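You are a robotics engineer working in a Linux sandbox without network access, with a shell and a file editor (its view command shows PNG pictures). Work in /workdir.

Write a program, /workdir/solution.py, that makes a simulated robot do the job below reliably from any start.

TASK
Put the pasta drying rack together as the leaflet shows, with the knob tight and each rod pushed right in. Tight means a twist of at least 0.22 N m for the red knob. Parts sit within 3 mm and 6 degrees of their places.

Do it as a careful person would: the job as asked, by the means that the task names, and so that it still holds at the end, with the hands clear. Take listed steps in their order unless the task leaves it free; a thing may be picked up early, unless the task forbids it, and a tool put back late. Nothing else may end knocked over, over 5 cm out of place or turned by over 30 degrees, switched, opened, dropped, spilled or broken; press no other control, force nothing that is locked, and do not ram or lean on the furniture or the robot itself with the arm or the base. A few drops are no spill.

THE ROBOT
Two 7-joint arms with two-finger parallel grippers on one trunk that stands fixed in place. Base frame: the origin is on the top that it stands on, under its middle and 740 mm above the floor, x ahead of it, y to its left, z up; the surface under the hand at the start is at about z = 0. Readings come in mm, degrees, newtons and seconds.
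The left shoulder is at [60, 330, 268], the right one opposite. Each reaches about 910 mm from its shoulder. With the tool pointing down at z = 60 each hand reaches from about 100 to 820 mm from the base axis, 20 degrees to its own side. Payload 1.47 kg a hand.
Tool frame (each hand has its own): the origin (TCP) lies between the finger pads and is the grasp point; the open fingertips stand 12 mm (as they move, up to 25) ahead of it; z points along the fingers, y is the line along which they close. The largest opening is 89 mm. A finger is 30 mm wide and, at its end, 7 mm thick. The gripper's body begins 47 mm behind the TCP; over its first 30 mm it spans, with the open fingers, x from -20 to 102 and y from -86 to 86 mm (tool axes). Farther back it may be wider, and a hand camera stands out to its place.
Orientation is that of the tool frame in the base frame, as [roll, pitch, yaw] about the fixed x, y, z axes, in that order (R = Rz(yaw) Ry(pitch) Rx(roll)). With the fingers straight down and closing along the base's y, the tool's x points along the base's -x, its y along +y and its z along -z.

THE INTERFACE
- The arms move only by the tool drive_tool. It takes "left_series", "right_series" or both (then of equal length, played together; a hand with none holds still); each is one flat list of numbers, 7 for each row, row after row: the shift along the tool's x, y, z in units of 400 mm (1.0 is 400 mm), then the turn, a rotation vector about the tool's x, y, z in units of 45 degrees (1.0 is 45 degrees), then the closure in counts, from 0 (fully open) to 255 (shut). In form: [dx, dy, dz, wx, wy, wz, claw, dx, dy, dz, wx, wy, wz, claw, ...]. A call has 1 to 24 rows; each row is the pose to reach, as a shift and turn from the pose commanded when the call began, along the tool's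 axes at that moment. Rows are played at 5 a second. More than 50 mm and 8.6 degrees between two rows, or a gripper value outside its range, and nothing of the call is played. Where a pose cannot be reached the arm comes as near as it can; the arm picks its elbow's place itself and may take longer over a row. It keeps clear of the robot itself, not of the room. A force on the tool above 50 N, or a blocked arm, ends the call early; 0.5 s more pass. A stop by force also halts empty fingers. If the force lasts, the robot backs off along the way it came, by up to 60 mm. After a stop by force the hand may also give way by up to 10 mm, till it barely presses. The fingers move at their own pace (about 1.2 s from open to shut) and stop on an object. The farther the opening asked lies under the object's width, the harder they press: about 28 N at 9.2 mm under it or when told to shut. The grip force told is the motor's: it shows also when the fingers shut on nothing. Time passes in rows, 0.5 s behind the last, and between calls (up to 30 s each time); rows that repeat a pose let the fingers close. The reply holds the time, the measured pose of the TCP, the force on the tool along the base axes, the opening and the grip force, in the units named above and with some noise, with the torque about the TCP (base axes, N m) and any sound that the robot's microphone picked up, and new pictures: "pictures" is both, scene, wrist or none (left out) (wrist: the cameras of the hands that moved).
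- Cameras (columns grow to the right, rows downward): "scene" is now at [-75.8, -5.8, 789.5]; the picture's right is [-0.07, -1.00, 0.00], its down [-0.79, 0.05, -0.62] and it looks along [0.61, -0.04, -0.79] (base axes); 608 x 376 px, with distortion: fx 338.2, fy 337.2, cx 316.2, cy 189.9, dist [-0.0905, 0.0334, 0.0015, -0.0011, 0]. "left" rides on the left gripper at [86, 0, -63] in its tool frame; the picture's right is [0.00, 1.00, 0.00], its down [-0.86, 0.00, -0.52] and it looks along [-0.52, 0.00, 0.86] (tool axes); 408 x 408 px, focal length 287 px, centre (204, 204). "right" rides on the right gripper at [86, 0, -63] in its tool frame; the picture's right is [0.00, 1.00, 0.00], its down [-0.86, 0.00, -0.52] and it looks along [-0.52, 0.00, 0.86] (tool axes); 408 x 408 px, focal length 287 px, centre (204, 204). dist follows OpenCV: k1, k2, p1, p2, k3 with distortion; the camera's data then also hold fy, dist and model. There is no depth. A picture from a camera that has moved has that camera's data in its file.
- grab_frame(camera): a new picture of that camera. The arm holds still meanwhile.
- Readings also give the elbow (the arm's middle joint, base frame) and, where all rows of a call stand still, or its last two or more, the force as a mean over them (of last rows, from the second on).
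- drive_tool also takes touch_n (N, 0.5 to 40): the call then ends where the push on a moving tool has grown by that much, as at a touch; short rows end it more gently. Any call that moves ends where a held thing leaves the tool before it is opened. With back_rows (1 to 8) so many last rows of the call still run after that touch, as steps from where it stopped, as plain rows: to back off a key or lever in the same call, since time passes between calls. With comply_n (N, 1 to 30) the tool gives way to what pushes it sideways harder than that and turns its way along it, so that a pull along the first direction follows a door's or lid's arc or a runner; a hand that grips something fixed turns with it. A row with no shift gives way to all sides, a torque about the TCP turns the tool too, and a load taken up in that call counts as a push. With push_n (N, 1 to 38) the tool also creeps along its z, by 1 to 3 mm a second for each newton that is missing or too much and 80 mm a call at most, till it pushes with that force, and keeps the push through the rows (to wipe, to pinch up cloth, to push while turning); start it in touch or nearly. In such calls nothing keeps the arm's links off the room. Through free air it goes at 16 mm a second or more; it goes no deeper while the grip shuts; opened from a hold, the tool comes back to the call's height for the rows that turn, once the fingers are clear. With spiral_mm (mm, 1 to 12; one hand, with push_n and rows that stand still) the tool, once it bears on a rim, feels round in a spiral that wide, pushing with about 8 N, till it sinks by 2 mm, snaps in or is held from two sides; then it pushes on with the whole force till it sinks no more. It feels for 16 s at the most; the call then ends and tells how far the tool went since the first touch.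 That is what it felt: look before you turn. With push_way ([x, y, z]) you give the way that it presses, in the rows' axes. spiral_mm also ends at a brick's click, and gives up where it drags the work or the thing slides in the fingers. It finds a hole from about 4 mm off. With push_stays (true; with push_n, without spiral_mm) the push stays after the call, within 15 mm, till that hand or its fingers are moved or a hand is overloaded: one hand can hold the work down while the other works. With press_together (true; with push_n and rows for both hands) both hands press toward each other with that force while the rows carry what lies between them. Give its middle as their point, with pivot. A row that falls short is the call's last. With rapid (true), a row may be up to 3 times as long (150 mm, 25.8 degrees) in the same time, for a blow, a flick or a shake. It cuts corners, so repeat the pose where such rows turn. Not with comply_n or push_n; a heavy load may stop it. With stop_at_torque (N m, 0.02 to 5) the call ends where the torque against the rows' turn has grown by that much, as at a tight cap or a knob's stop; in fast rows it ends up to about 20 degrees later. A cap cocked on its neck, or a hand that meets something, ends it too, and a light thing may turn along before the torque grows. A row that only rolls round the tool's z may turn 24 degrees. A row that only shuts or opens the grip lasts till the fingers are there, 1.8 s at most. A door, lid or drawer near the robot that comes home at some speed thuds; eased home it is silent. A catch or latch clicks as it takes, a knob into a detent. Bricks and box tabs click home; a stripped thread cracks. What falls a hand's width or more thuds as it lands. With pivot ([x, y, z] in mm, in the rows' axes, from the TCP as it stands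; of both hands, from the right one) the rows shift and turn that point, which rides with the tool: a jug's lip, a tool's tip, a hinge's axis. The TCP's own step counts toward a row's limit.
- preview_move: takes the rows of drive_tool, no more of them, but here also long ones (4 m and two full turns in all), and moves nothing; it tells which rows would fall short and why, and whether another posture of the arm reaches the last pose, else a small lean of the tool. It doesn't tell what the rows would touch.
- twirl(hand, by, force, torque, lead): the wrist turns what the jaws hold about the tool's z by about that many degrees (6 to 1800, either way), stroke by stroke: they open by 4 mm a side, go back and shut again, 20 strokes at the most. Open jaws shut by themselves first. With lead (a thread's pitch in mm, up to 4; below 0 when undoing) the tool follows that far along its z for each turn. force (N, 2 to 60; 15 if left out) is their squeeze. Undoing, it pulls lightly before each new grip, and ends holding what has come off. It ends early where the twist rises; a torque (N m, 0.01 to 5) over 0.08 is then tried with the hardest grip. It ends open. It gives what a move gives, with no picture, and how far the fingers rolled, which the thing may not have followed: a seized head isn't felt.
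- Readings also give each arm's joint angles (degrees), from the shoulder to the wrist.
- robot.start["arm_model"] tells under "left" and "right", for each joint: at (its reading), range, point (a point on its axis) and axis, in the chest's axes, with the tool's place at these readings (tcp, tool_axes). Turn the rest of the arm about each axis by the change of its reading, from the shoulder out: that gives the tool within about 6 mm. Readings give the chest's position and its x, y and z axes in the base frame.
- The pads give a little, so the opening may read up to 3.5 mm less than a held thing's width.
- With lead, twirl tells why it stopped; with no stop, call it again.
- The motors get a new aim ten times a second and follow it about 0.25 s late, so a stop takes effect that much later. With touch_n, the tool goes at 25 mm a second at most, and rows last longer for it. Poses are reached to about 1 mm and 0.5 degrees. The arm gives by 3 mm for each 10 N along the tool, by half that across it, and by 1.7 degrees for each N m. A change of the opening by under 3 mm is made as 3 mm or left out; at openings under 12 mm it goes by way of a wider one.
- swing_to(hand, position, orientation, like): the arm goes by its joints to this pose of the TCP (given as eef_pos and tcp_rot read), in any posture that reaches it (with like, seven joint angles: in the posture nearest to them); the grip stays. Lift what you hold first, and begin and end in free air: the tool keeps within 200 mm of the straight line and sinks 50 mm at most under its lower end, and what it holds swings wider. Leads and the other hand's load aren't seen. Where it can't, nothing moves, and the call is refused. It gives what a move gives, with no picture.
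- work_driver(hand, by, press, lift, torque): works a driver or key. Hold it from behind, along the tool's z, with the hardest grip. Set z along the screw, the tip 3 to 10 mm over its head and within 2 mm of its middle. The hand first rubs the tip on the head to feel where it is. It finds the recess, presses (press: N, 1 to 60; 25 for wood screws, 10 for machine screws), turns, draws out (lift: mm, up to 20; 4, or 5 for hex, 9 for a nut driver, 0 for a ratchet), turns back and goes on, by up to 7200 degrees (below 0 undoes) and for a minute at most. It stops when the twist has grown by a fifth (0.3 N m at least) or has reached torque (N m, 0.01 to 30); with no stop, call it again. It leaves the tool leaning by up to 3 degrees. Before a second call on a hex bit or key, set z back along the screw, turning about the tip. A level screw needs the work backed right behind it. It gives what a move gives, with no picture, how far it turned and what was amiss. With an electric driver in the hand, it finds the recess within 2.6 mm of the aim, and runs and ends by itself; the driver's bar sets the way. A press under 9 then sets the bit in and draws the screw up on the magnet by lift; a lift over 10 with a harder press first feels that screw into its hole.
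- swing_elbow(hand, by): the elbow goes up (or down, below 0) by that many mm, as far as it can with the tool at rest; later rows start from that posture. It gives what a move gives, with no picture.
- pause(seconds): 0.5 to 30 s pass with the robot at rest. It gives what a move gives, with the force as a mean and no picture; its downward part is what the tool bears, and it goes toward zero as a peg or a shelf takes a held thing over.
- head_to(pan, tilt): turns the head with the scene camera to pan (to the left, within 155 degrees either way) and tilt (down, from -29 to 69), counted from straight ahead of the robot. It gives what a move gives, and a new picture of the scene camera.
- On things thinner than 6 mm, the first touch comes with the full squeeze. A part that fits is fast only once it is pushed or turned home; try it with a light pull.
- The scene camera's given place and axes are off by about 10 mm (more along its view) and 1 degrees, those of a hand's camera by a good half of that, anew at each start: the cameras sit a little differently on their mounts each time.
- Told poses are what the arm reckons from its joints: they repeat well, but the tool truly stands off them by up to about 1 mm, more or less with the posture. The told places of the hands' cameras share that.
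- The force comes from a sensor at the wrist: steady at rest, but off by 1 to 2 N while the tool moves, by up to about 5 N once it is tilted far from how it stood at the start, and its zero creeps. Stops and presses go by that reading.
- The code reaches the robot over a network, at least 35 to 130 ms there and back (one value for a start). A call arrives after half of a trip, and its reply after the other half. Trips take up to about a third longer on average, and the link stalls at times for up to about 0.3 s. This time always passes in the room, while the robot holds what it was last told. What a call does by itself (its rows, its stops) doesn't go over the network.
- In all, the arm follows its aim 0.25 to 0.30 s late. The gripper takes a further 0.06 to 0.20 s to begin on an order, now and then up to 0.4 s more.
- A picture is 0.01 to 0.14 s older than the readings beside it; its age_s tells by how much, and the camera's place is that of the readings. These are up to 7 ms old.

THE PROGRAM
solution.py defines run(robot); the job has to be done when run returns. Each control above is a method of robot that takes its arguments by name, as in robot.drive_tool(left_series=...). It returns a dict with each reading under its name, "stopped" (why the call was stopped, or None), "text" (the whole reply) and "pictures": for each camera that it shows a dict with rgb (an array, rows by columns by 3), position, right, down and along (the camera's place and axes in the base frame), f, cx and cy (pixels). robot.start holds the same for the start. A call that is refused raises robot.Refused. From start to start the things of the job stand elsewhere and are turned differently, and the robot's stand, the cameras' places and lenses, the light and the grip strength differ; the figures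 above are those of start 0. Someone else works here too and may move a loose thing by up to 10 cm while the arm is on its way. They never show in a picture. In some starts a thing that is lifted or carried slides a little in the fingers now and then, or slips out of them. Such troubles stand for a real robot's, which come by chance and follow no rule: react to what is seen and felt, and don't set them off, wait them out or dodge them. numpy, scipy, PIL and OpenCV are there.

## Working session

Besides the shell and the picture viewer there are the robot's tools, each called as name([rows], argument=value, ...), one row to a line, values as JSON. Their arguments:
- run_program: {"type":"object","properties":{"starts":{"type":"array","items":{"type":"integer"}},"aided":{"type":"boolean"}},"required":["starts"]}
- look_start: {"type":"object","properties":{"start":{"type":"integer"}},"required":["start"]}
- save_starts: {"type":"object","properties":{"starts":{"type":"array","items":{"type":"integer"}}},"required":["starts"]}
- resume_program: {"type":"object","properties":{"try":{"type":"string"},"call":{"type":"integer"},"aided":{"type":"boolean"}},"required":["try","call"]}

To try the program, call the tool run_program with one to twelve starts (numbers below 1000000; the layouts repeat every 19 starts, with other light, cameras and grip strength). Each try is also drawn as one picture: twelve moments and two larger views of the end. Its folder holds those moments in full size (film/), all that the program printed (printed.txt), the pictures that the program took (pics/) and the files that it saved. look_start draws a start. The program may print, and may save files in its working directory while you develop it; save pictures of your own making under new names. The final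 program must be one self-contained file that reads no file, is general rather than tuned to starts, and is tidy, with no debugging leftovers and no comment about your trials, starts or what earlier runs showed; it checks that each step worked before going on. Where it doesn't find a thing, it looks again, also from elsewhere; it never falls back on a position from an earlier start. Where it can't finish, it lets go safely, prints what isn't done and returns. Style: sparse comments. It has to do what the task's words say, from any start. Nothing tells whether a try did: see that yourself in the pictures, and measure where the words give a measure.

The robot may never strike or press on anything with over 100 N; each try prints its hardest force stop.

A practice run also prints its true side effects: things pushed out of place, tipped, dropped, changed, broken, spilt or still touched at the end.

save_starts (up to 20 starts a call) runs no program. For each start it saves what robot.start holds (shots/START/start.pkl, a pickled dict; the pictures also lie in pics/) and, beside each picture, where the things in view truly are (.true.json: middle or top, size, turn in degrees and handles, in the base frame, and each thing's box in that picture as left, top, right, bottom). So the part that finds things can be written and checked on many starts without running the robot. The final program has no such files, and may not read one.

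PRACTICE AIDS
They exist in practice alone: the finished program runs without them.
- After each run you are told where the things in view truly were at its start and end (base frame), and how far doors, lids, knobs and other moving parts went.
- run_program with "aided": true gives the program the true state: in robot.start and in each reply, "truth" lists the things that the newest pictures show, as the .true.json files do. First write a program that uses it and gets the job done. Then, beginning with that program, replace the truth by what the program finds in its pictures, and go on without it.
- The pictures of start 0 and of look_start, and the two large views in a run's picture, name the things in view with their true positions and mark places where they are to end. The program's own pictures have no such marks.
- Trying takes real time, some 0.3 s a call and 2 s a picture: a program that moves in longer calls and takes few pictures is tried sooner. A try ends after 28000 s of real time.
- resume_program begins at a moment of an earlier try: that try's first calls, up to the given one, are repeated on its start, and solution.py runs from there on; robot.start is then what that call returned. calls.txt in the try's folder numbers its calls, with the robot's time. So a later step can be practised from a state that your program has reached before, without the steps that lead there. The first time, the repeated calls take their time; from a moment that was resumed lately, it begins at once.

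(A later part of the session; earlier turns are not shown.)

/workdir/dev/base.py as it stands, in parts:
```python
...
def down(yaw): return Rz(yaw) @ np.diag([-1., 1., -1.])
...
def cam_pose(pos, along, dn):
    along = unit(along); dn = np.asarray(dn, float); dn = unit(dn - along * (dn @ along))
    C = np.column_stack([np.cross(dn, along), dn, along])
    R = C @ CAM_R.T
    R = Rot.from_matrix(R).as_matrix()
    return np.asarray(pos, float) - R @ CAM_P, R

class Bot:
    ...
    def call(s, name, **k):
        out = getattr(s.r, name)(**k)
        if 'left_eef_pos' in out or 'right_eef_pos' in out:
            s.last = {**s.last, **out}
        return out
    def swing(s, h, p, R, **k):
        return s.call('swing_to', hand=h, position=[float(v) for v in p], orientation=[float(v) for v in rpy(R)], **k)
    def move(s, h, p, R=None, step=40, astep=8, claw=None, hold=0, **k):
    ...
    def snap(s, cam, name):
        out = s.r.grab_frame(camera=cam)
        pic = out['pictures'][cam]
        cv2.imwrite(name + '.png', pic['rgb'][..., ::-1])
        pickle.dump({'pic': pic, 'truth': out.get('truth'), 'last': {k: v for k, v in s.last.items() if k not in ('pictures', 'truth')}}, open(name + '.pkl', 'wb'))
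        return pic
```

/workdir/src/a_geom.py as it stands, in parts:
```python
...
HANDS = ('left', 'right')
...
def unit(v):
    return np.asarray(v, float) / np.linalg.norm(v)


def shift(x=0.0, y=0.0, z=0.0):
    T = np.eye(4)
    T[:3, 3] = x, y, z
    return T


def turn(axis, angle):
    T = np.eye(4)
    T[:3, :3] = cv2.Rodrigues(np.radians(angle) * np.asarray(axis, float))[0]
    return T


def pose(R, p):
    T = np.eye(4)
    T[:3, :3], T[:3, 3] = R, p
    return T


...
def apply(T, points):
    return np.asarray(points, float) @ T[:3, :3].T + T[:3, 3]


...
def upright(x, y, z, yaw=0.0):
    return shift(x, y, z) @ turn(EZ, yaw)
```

View /tmp/s.png

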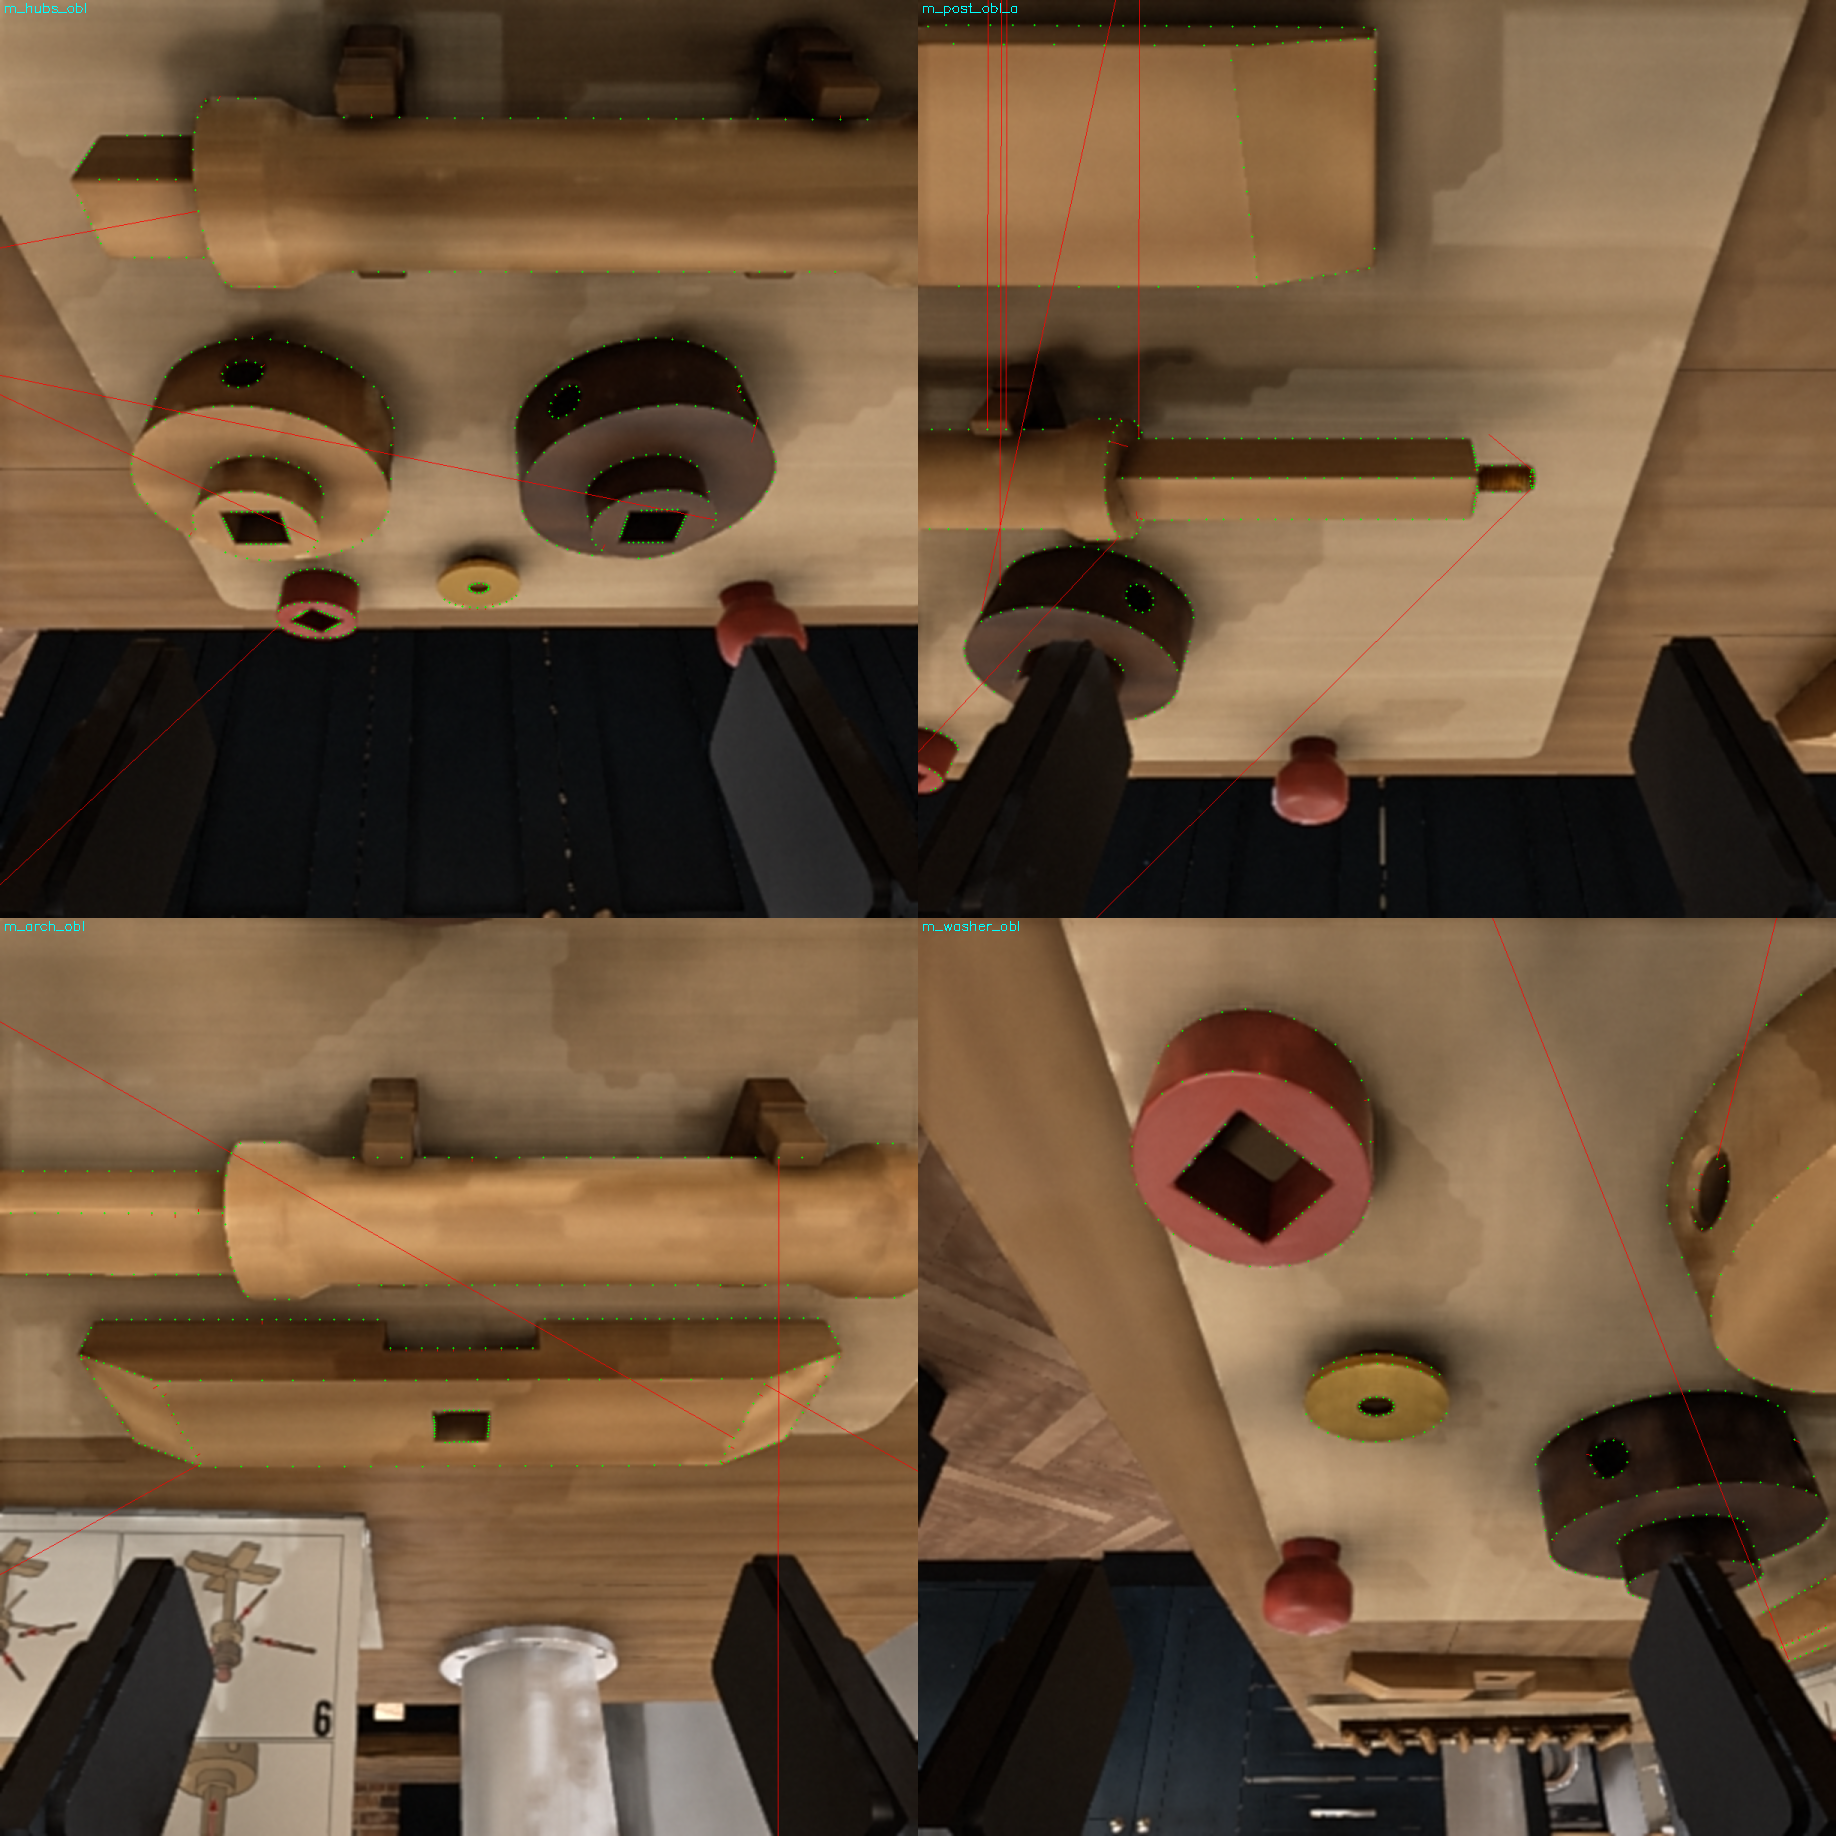

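```bash
cd /workdir
python3 - <<'EOF'
import cv2,numpy as np
a=cv2.imread('shots/13/pics/000_scene.png')[130:340,290:520]
b=cv2.imread('shots/2/pics/000_scene.png')[170:380,205:435]
c=cv2.imread('shots/8/pics/000_scene.png')[166:376,140:370]
ims=[cv2.resize(x,None,fx=2.7,fy=2.7,interpolation=cv2.INTER_CUBIC) for x in (a,b,c)]
h=min(i.shape[0] for i in ims)
cv2.imwrite('/tmp/s.png',np.hstack([i[:h] for i in ims]))
EOF
```

```text
(no output)
```

View /tmp/s.png

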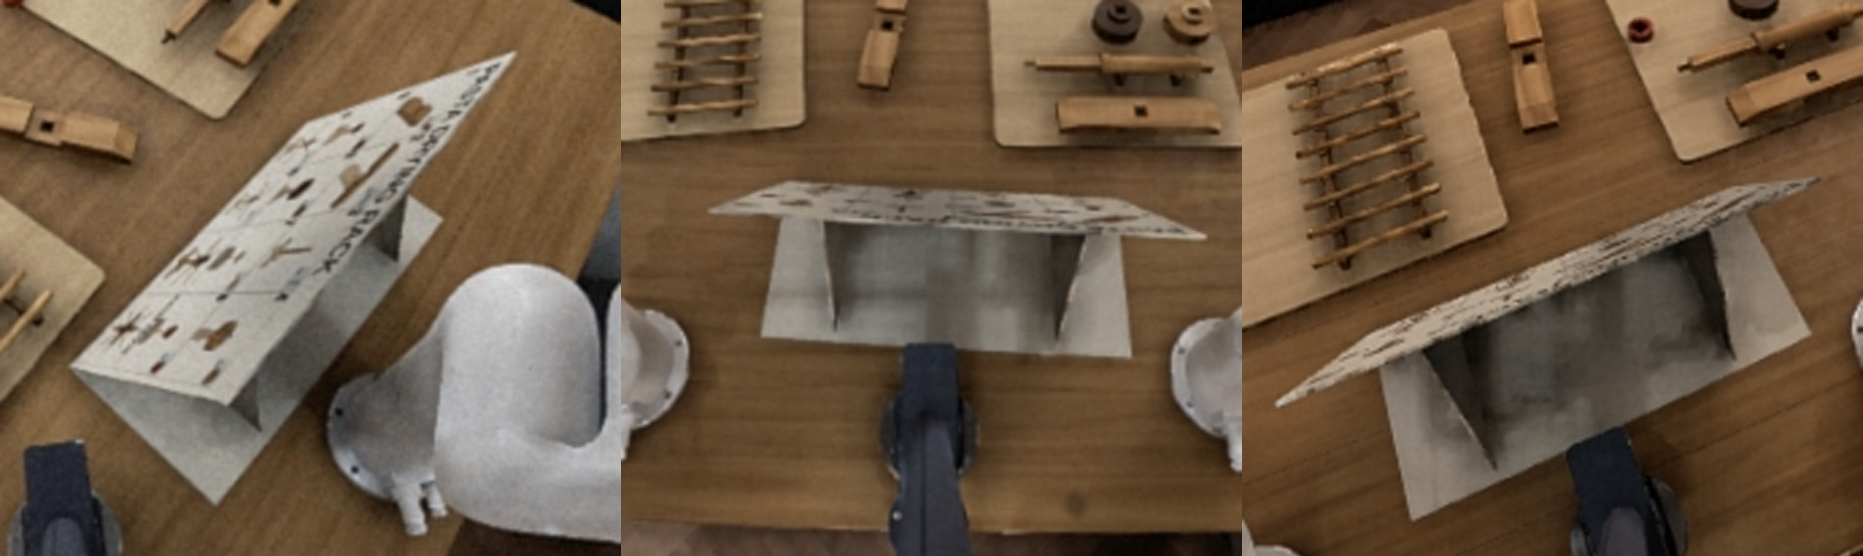

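```bash
cd /workdir/dev && cat > /tmp/lf.py <<'EOF'
import sys; sys.path.insert(0,'/workdir/dev')
from eng import *
import pickle
from scipy.optimize import least_squares
np.set_printoptions(precision=1,suppress=True,linewidth=200)
def proj(p,P):
    C=np.column_stack([p['right'],p['down'],p['along']]);Q=(P-p['position'])@C
    K=np.array([[p['f'],0,p['cx']],[0,p.get('fy',p['f']),p['cy']],[0,0,1]])
    return cv2.projectPoints(Q,np.zeros(3),np.zeros(3),K,np.array(p.get('dist',np.zeros(5)),float))[0][:,0]
obs={13:(np.array([(72,367),(306,121),(229,404),(515,52),(217,504),(442,217)])/2.7+[290,130],[250,-100,45]),
     2:((np.array([(795,181),(1125,197),(709,210),(1207,237),(762,335),(1131,357)])-[621,0])/2.7+[205,170],[270,30,0])}
def pts(d,x): 
    w,b,h,L=d
    return apply(upright(x[0],x[1],0,x[2]),[(0,w,0),(0,-w,0),(-b,w,h),(-b,-w,h),(-L,w,0),(-L,-w,0)])
for i,(uv,x0) in obs.items():
    p=pickle.load(open(f'/workdir/shots/{i}/start.pkl','rb'))['pictures']['scene']
    r=least_squares(lambda x:(proj(p,pts(x[3:],x[:3]))-uv).ravel(),x0+[200,100,290,200]);print(i,r.x,r.fun)
# hand camera views of start 0
F=[pickle.load(open(f'/workdir/runs/003_start0/leaf{k}.pkl','rb'))['pic'] for k in range(6)]
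def px(X,Y):
    X,Y=1835-X,1223-Y; k=int(Y//612*3+X//612); return k,np.array([X%612,Y%612])/1.5
def ray(k,uv):
    p=F[k];return p['position'],unit(p['along']+p['right']*(uv[0]-204)/287.1+p['down']*(uv[1]-204)/287.1)
for X,Y in [(1310,1085),(1797,1102),(833,1143),(198,1138),(652,529)]:
    o,d=ray(*px(X,Y));print(o-d*o[2]/d[2])
EOF
python3 /tmp/lf.py
```

```text
13 [ 330.9 -204.5   40.2  223.6  159.7  255.5  197.6] [-1.8  0.8  0.6  0.7  1.2 -1.4 -0.5  1.  -0.4  0.7  0.6 -1.1]
2 [287.4 -27.   -1.9 206.9 150.9 256.3 191.1] [-1.5 -0.5 -2.6  0.5  1.1 -0.4  0.9  0.5 -0.  -0.4  1.1  0.3]
[ 310.7 -168.1    0. ]
[328.3 262.2  -0. ]
[ 312.8 -163.6   -0. ]
[ 311.9 -164.6    0. ]
[ 310.7 -169.6    0. ]
```

```bash
cd /workdir && cat > dev/armfit.py <<'EOF'
from eng import *
import pickle
def screw(point, axis, ang): return shift(*point) @ turn(axis, ang) @ shift(*-np.array(point))
class Chain:
    def __init__(s, start, h):
        m = start['arm_model'][h]; s.base = np.array(start['chest position'])
        s.axes = []; s.pts = []; T = np.eye(4)
        for a, p, q in zip(m['axis'], m['point'], m['at']):
            a = T[:3, :3] @ unit(a); p = apply(T, p)
            s.axes.append(a); s.pts.append(p); T = screw(p, a, -q) @ T
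        s.tool = T @ pose(np.array(m['tool_axes']).T, m['tcp'])
    def links(s, q):
        T = shift(*s.base); out = []
        for a, p, v in zip(s.axes, s.pts, q):
            T = T @ screw(p, a, v); out.append(T @ shift(*s.pts[0]))
        return out
BALLS = [(0, (0, 0, -200), (0, 0, 0), 52), (0, (0, 0, 0), (0, 30, 0), 54), (1, (0, 70, 0), (0, 75, 70), 52), (1, (0, 75, 70), (0, 0, 150), 50), (1, (0, 0, 150), (0, 0, 200), 50),
         (2, (0, 0, 200), (52, 0, 293), 50), (3, (52, -65, 293), (110, -65, 230), 48), (3, (110, -65, 230), (130, 0, 160), 44), (4, (130, 0, 160), (130, 0, 40), 42), (4, (130, 0, 40), (130, 50, -50), 40),
         (5, (130, 0, -50), (206, 0, -50), 44), (5, (206, 0, -50), (206, 0, -140), 42), (6, (206, 0, -140), (206, 0, -215), 42)]
def proj(p, P):
    C = np.column_stack([p['right'], p['down'], p['along']]); Q = (P - p['position']) @ C
    K = np.array([[p['f'], 0, p['cx']], [0, p.get('fy', p['f']), p['cy']], [0, 0, 1]])
    ok = (Q[:, 2] > 30) & (np.hypot(Q[:, 0], Q[:, 1]) < 1.6 * Q[:, 2])
    return cv2.projectPoints(Q, np.zeros(3), np.zeros(3), K, np.array(p.get('dist', np.zeros(5)), float))[0][:, 0], ok
rng = np.random.default_rng(0); S = rng.normal(size=(300, 3)); S /= np.linalg.norm(S, axis=1)[:, None]
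def overlay(p, L, chains, balls=BALLS, sc=1.5):
    im = cv2.resize(p['rgb'][..., ::-1], None, fx=sc, fy=sc)
    for h, c in chains.items():
        Ts = c.links(L[h + '_joint angles'])
        for k, a, b, r in balls:
            P = apply(Ts[k], np.r_[a + r * S, b + r * S]); uv, ok = proj(p, P)
            if ok.sum() > 50: cv2.polylines(im, [cv2.convexHull((uv[ok] * sc).astype(np.int32))], True, [(255, 0, 0), (0, 200, 0), (0, 0, 255), (255, 0, 255), (0, 200, 255), (255, 255, 0), (255, 100, 100)][k], 1)
    return im
if __name__ == '__main__':
    np.set_printoptions(precision=2, suppress=True, linewidth=200)
    ims = []
    for i in (2, 11, 13, 8):
        L = pickle.load(open(f'/workdir/shots/{i}/start.pkl', 'rb')); ch = {h: Chain(L, h) for h in HANDS}
        if i == 2:
            for h in HANDS: print(np.c_[ch[h].axes, ch[h].pts], ch[h].tool)
        ims.append(overlay(L['pictures']['scene'], L, ch))
    cv2.imwrite('/tmp/s.png', np.vstack([np.hstack(ims[:2]), np.hstack(ims[2:])]))
EOF
cd dev && python3 armfit.py
```

```text
[[  0.     0.    -1.    60.   330.     0.  ]
 [ -0.     1.     0.    60.   330.     0.  ]
 [  0.     0.    -1.    60.01 330.   293.03]
 [ -0.     1.    -0.   112.49 329.95 293.05]
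 [ -0.    -0.    -1.    35.   329.99 635.57]
 [ -0.     1.    -0.    35.   329.99 635.57]
 [ -0.    -0.    -1.   -40.98 329.96 732.55]] [[ -1.     0.     0.   -40.92]
 [ -0.    -1.     0.   329.89]
 [  0.     0.     1.   882.35]
 [  0.     0.     0.     1.  ]]
[[   0.      0.      1.     60.   -330.      0.  ]
 [  -0.      1.      0.     60.   -330.      0.  ]
 [   0.      0.      1.     60.05 -329.99  293.  ]
 [  -0.      1.     -0.    112.57 -330.04  293.01]
 [   0.      0.      1.     35.05 -330.01  635.51]
 [  -0.      1.     -0.     35.05 -330.01  635.51]
 [  -0.     -0.      1.    -40.92 -330.03  732.53]] [[  -1.      0.     -0.    -41.02]
 [  -0.     -1.     -0.   -330.11]
 [  -0.     -0.      1.    882.33]
 [   0.      0.      0.      1.  ]]
```

View /tmp/s.png

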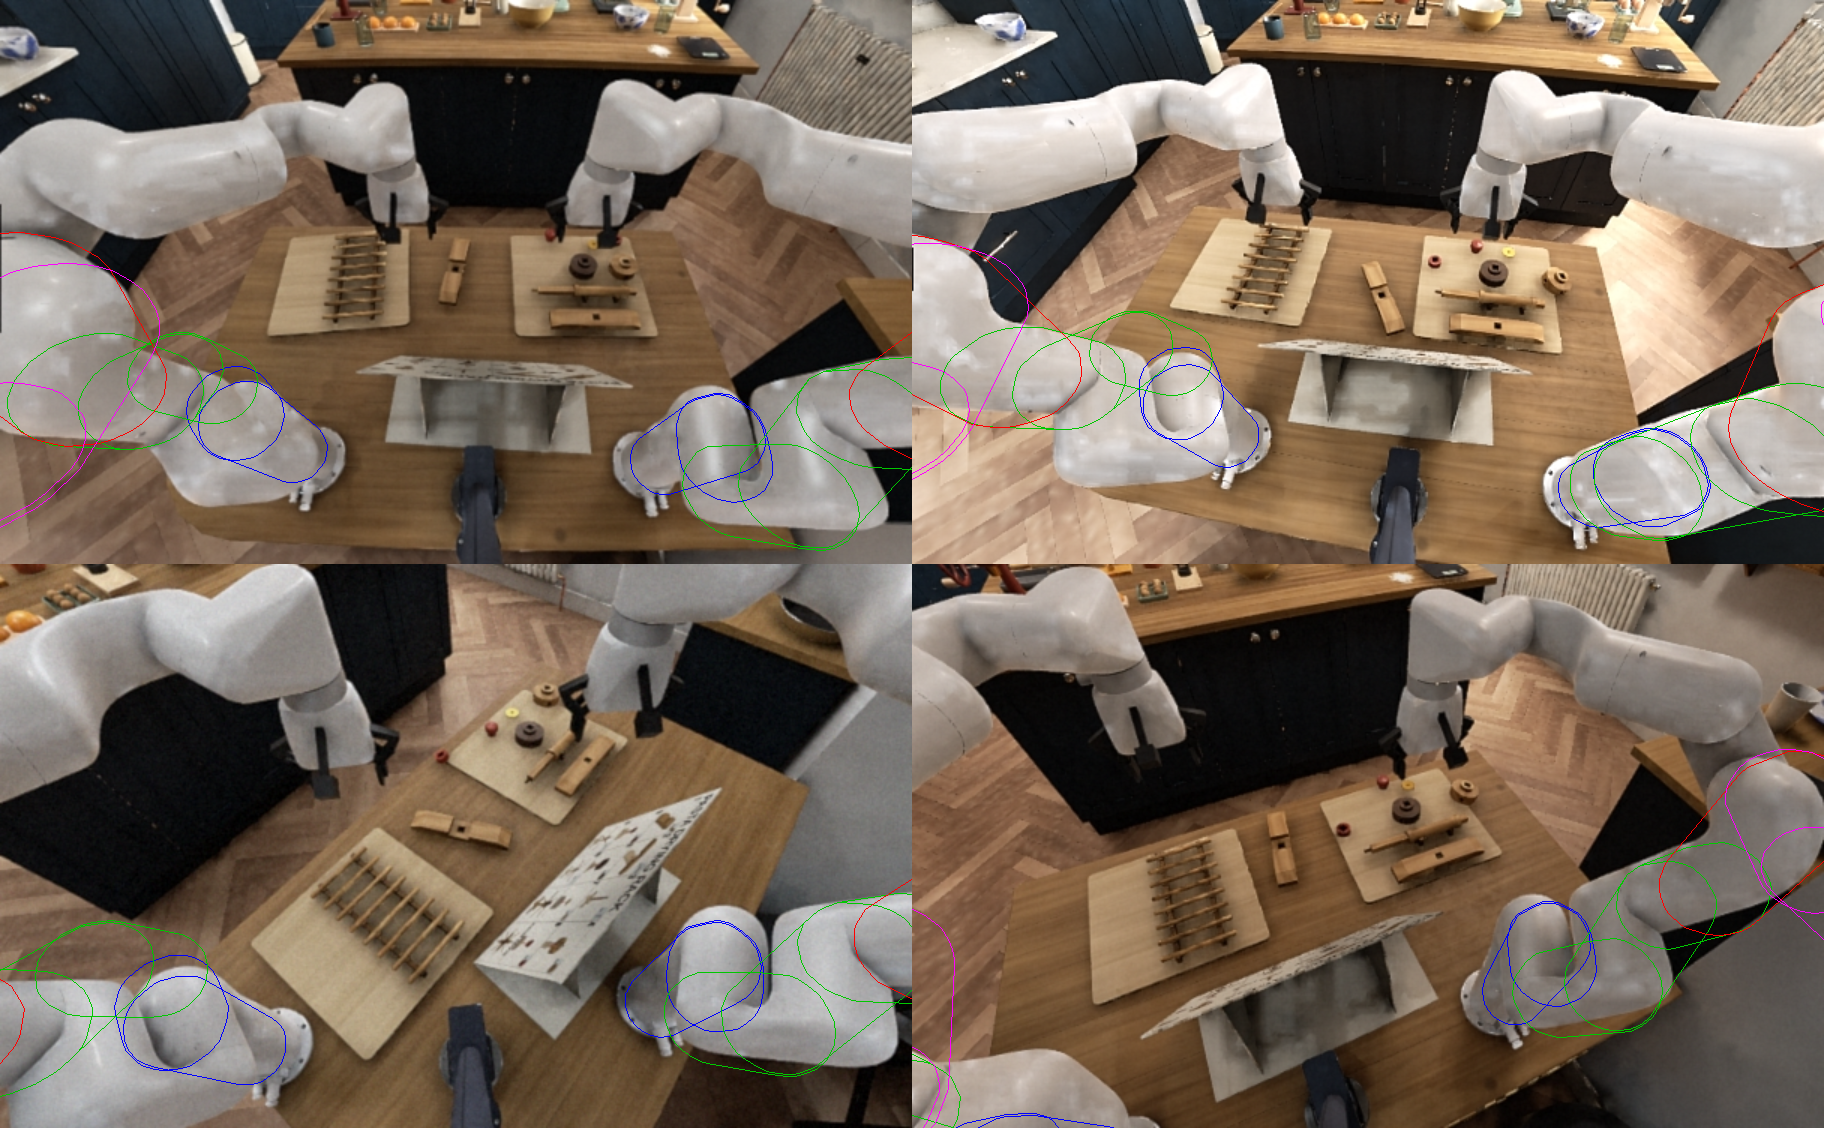

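```bash
cd /workdir/dev && python3 - <<'EOF'
import re
s=open('armfit.py').read()
a=s.index('BALLS = ['); b=s.index('def proj')
s=s[:a]+'''BALLS = [(0, (0, 0, -200), (0, 0, 0), 52), (0, (0, -5, 0), (0, 30, 0), 54), (1, (0, 85, 0), (0, 85, 100), 50), (1, (0, 85, 100), (0, 0, 135), 52), (1, (0, 0, 135), (0, 0, 200), 52),
         (2, (0, 0, 200), (52, 0, 293), 52), (3, (52, -75, 293), (-10, -75, 350), 48), (3, (-10, -75, 350), (-25, 0, 400), 48), (3, (-25, 0, 400), (-25, 0, 530), 45), (4, (-25, 0, 530), (-25, -55, 570), 36), (4, (-25, -55, 570), (-25, -55, 635), 36),
         (5, (-25, 0, 635), (-101, 0, 625), 46), (5, (-101, 0, 625), (-101, 0, 730), 43), (6, (-101, 0, 730), (-101, 0, 800), 43)]
'''+s[b:]
s=s.replace("P = apply(Ts[k], np.r_[a + r * S, b + r * S])","P = apply(Ts[k], np.r_[a + r * S, b + r * S] * [1, -1 if h == 'left' else 1, 1])").replace("for i in (2, 11, 13, 8)","for i in (2, 4, 13, 8)").replace("if i == 2:","if 0:")
open('armfit.py','w').write(s)
EOF
python3 armfit.py
```

```text
(no output)
```

View /tmp/s.png

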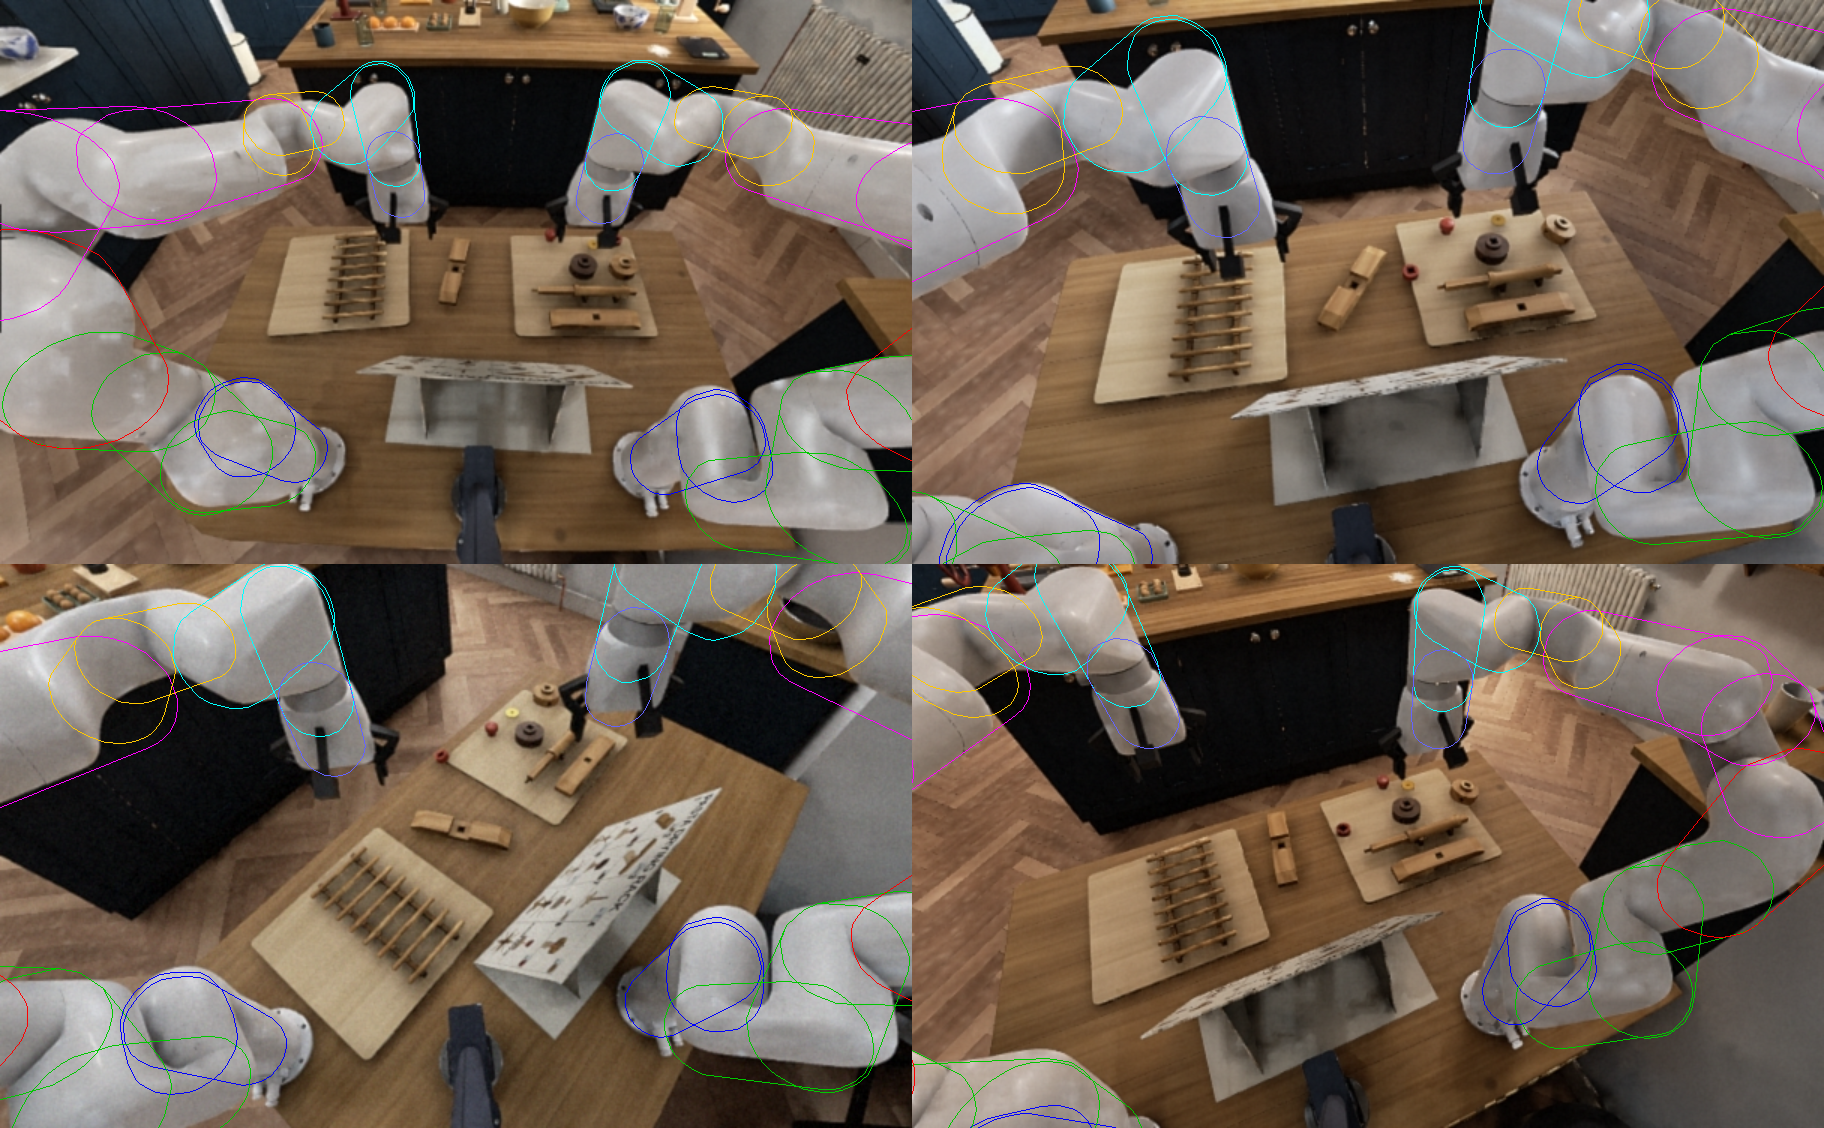

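```bash
cd /workdir && cat > src/d_chain.py <<'EOF'
# ---------------------------------------------------------------- arm kinematics

def capsules(rows, spacing):
    """Balls (link, x, y, z, radius) strung along capsules."""
    balls = []
    for link, a, b, r in rows:
        n = int(np.ceil(np.linalg.norm(np.subtract(b, a)) / spacing)) + 1
        balls += [(link, *p, r) for p in np.linspace(a, b, n)]
    return np.array(balls)


# The right arm's links with all joints at zero, from the shoulder; the left arm mirrors them.
LINK_BALLS = capsules([
    (1, (0, 72, 0), (0, 72, 100), 52), (1, (0, 40, 120), (0, 0, 135), 52), (1, (0, 0, 165), (0, 0, 200), 52),
    (2, (15, 0, 230), (52, 0, 293), 52), (3, (52, -70, 293), (-10, -70, 350), 48),
    (3, (-20, -35, 375), (-25, 0, 400), 48), (3, (-25, 0, 435), (-25, 0, 510), 46),
    (4, (-25, -30, 550), (-25, -50, 635), 38), (5, (-25, 0, 635), (-101, 0, 635), 44),
    (5, (-101, 0, 665), (-101, 0, 725), 42)], 35)


class Chain:
    """One arm's kinematics, for many postures at a time."""

    def __init__(self, start, hand):
        model = start['arm_model'][hand]
        undo, axes, points = np.eye(4), [], []
        for axis, point, at in zip(model['axis'], model['point'], model['at']):
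            axes.append(undo[:3, :3] @ unit(axis))
            points.append(apply(undo, point))
            undo = shift(*points[-1]) @ turn(axes[-1], -at) @ shift(*-points[-1]) @ undo
        self.axes, self.points = np.array(axes), np.array(points) - points[0]
        self.tool = shift(*-points[0]) @ undo @ pose(np.array(model['tool_axes']).T, model['tcp'])
        self.shoulder = np.array(start['chest position']) + points[0]
        self.low, self.high = np.array(model['range']).T
        self.side = 1 if hand == 'left' else -1
        self.balls = LINK_BALLS * [1, 1, -self.side, 1, 1]
        self.cross = np.array([np.cross(np.eye(3), a) for a in self.axes])

    def links(self, q):
        a = np.radians(np.atleast_2d(q))[:, :, None, None]
        steps = np.tile(np.eye(4), (len(a), 7, 1, 1))
        R = np.eye(3) + np.sin(a) * self.cross + (1 - np.cos(a)) * (self.cross @ self.cross)
        steps[:, :, :3, :3] = R
        steps[:, :, :3, 3] = self.points - np.einsum('nkij,kj->nki', R, self.points)
        steps[:, 0, :3, 3] += self.shoulder
        for k in range(1, 7):
            steps[:, k] = steps[:, k - 1] @ steps[:, k]
        return steps

    def tcp(self, q):
        return self.links(q)[:, 6] @ self.tool

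    def solve(self, goals, seeds, rounds=30):
        """Postures near the seeds that reach the goals, and which of them do."""
        q = np.array(np.atleast_2d(seeds), float)
        goals = np.broadcast_to(goals, (len(q), 4, 4))
        for _ in range(rounds):
            L = self.links(q)
            T = L[:, 6] @ self.tool
            spin = Rotation.from_matrix(goals[:, :3, :3] @ T[:, :3, :3].transpose(0, 2, 1)).as_rotvec()
            miss = np.c_[(goals[:, :3, 3] - T[:, :3, 3]) / 300, spin]
            size = np.linalg.norm(miss, axis=1)
            if size.max() < 2e-4:
                break
            axes = np.einsum('nkij,kj->nki', L[:, :, :3, :3], self.axes)
            points = np.einsum('nkij,kj->nki', L[:, :, :3, :3], self.points) + L[:, :, :3, 3]
            J = np.concatenate([np.cross(axes, T[:, None, :3, 3] - points) / 300, axes], 2)
            H = J.transpose(0, 2, 1) @ J + (1e-4 + 0.05 * size ** 2)[:, None, None] * np.eye(6)
            step = (J @ np.linalg.solve(H, miss[:, :, None]))[:, :, 0]
            q = np.clip(q + np.degrees(step), self.low + 2, self.high - 2)
        return q, size < 1e-3


EOF
cat > dev/t1.py <<'EOF'
def run(robot):
    np.set_printoptions(precision=1, suppress=True, linewidth=200)
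    b = Bot(robot); ch = Chain(robot.start, 'right')
    Q = lambda h='right': np.array(b.last[h + '_joint angles'])
    b.swing('left', [450, 350, 330], down(0))
    T = pose(down(60), [480, -150, 250])
    for q3 in (0, -50):
        q, ok = ch.solve(T, [20 - q3, 0, q3, 100, 0, 80, -60]); 
        t0 = b.last['t']; o = b.swing('right', T[:3, 3], T[:3, :3], like=[float(v) for v in q[0]])
        print('like', q[0], ok, 'got', Q(), o['t'] - t0, b.pose('right')[0])
        for k in range(2):
            o = b.call('pause', seconds=.5); print('  pause', b.pose('right')[0], o['right_tcp_rot'], o['t'])
        for d in ([0, 0, -50], [0, 0, -100], [0, 0, 0], [80, 0, 0], [0, 0, 0]):
            p0 = Q()
            o = b.move('right', T[:3, 3] + d, step=25); print('  move', d, Q(), 'pred', ch.solve(shift(*d) @ T, p0)[0][0], b.pose('right')[0], o['t'])
    print(robot.preview_move(right_series=[0, 0, .1, 0, 0, 0, 0, 1.5, 0, 0, 0, 0, 0, 0])['text'])
    print(o['text']); print(o.keys())
    T = pose(down(90), [430, -40, 60])
    b.move('right', [430, -40, 200], T[:3, :3])
    for c in (0, 50, 100, 150, 200, 230, 255):
        o = b.move('right', [430, -40, 32], claw=c, hold=5)
        b.snap('right', f'fing{c}')
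        o = b.move('right', [430, -40, 8], step=1, touch_n=2)
        o2 = b.call('pause', seconds=.6)
        print(c, o['right_width'], o['right_finger_force'], o['right_eef_pos'], o['right_contact_force'], o2['right_eef_pos'], o2['right_contact_force'], o['stopped'])
        b.move('right', [430, -40, 32])
    b.move('right', [480, -40, 200], down(0), claw=0)
    p, R = cam_pose([480, 220, 290], [0, -1, -.1], [0, 0, -1])
    b.swing('left', p, R)
    b.snap('left', 'side0')
    b.move('right', [480, -40, 200], claw=200, hold=6); b.snap('left', 'side1')
    b.move('right', [480, -40, 200], down(90), claw=0); b.snap('left', 'side2')
    b.move('right', [480, -40, 200], claw=160, hold=6); b.snap('left', 'side3')
EOF
cat src/a_geom.py src/d_chain.py dev/base.py dev/t1.py > solution.py
```

```text
(no output)
```

run_program(starts=[2], aided=true)

```text
start 2: the program crashed; ended at 118 s after 63 calls; force stops 0; side effects: none; picture: runs/005_start2/film.png
truly, at the start (base frame, mm): notched foot middle [548.0, 68.0, 12.0], turned -8.0 degrees; arched foot middle [388.0, -280.0, 22.0], turned 90.0 degrees; rack post middle [464.0, -261.0, 35.0], turned -180.0 degrees; pale hub middle [553.0, -385.0, 29.0], turned 90.0 degrees; drying rod middle [654.0, 342.0, 27.0], turned 7.0 degrees; drying rod middle [616.0, 338.0, 27.0], turned 7.0 degrees; drying rod middle [578.0, 333.0, 27.0], turned 7.0 degrees; drying rod middle [541.0, 329.0, 27.0], turned 7.0 degrees; red collar middle [656.0, -388.0, 18.0], turned 136.0 degrees; dark hub middle [553.0, -275.0, 29.0], turned 90.0 degrees; drying rod middle [503.0, 324.0, 27.0], turned 7.0 degrees; drying rod middle [465.0, 320.0, 27.0], turned 7.0 degrees; drying rod middle [427.0, 315.0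, 27.0], turned 7.0 degrees; drying rod middle [390.0, 311.0, 27.0], turned 7.0 degrees; brass washer middle [638.0, -320.0, 19.0], turned 90.0 degrees; red knob middle [663.0, -199.0, 26.0], turned -129.0 degrees
truly, at the end (base frame, mm): notched foot middle [548.0, 68.0, 12.0], turned -8.0 degrees; arched foot middle [388.0, -280.0, 22.0], turned 90.0 degrees; rack post middle [464.0, -261.0, 35.0], turned -180.0 degrees; pale hub middle [553.0, -385.0, 29.0], turned 90.0 degrees; drying rod middle [654.0, 342.0, 27.0], turned 7.0 degrees; drying rod middle [616.0, 338.0, 27.0], turned 7.0 degrees; drying rod middle [578.0, 333.0, 27.0], turned 7.0 degrees; drying rod middle [541.0, 329.0, 27.0], turned 7.0 degrees; red collar middle [656.0, -388.0, 18.0], turned 136.0 degrees; dark hub middle [553.0, -275.0, 29.0], turned 90.0 degrees; drying rod middle [503.0, 324.0, 27.0], turned 7.0 degrees; drying rod middle [465.0, 320.0, 27.0], turned 7.0 degrees; drying rod middle [427.0, 315.0, 27.0], turned 7.0 degrees; drying rod middle [390.0, 311.0, 27.0], turned 7.0 degrees; brass washer middle [638.0, -320.0, 19.0], turned 90.0 degrees; red knob middle [663.0, -199.0, 26.0], turned -129.0 degrees
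now lies on the row's line, as far along as the tool got
50 72.0 0.4 [430.5, -39.9, 18.9] [0.0, -0.1, 0.4] [430.5, -39.9, 18.9] [-0.2, -0.2, 0.3] stopped in row 15 (right hand): the force on the tool changed by as much as was asked; the commanded pose now lies on the row's line, as far along as the tool got
100 54.0 0.0 [430.5, -40.1, 22.8] [-0.2, -0.4, 0.5] [430.6, -40.0, 22.8] [-0.2, -0.3, 0.3] stopped in row 12 (right hand): the force on the tool changed by as much as was asked; the commanded pose now lies on the row's line, as far along as the tool got
150 36.8 0.1 [429.8, -40.1, 25.0] [-0.5, -0.3, 0.5] [430.0, -40.0, 25.0] [-0.4, -0.2, 0.3] stopped in row 10 (right hand): the force on the tool changed by as much as was asked; the commanded pose now lies on the row's line, as far along as the tool got
200 18.8 0.1 [430.6, -40.1, 25.5] [0.0, 0.2, 0.5] [430.6, -40.1, 25.5] [-0.1, 0.0, 0.3] stopped in row 9 (right hand): the force on the tool changed by as much as was asked; the commanded pose now lies on the row's line, as far along as the tool got
230 8.0 0.1 [429.9, -40.3, 25.4] [-0.3, -0.1, 0.4] [429.9, -40.3, 25.4] [-0.2, -0.1, 0.5] stopped in row 9 (right hand): the force on the tool changed by as much as was asked; the commanded pose now lies on the row's line, as far along as the tool got
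255 0.0 22.4 [430.4, -39.5, 24.6] [-0.1, -0.3, 0.5] [430.4, -39.5, 24.6] [-0.1, -0.3, 0.3] stopped in row 10 (right hand): the force on the tool changed by as much as was asked; the commanded pose now lies on the row's line, as far along as the tool got
Traceback (most recent call last):
  File "solution.py", line 238, in run
    b.swing('left', p, R)
    ~~~~~~~^^^^^^^^^^^^^^
  File "solution.py", line 190, in swing
    return s.call('swing_to', hand=h, position=[float(v) for v in p], orientation=[float(v) for v in rpy(R)], **k)
           ~~~~~~^^^^^^^^^^^^^^^^^^^^^^^^^^^^^^^^^^^^^^^^^^^^^^^^^^^^^^^^^^^^^^^^^^^^^^^^^^^^^^^^^^^^^^^^^^^^^^^^^
  File "solution.py", line 185, in call
    out = getattr(s.r, name)(**k)
Refused: it found no way there; nothing moved
```

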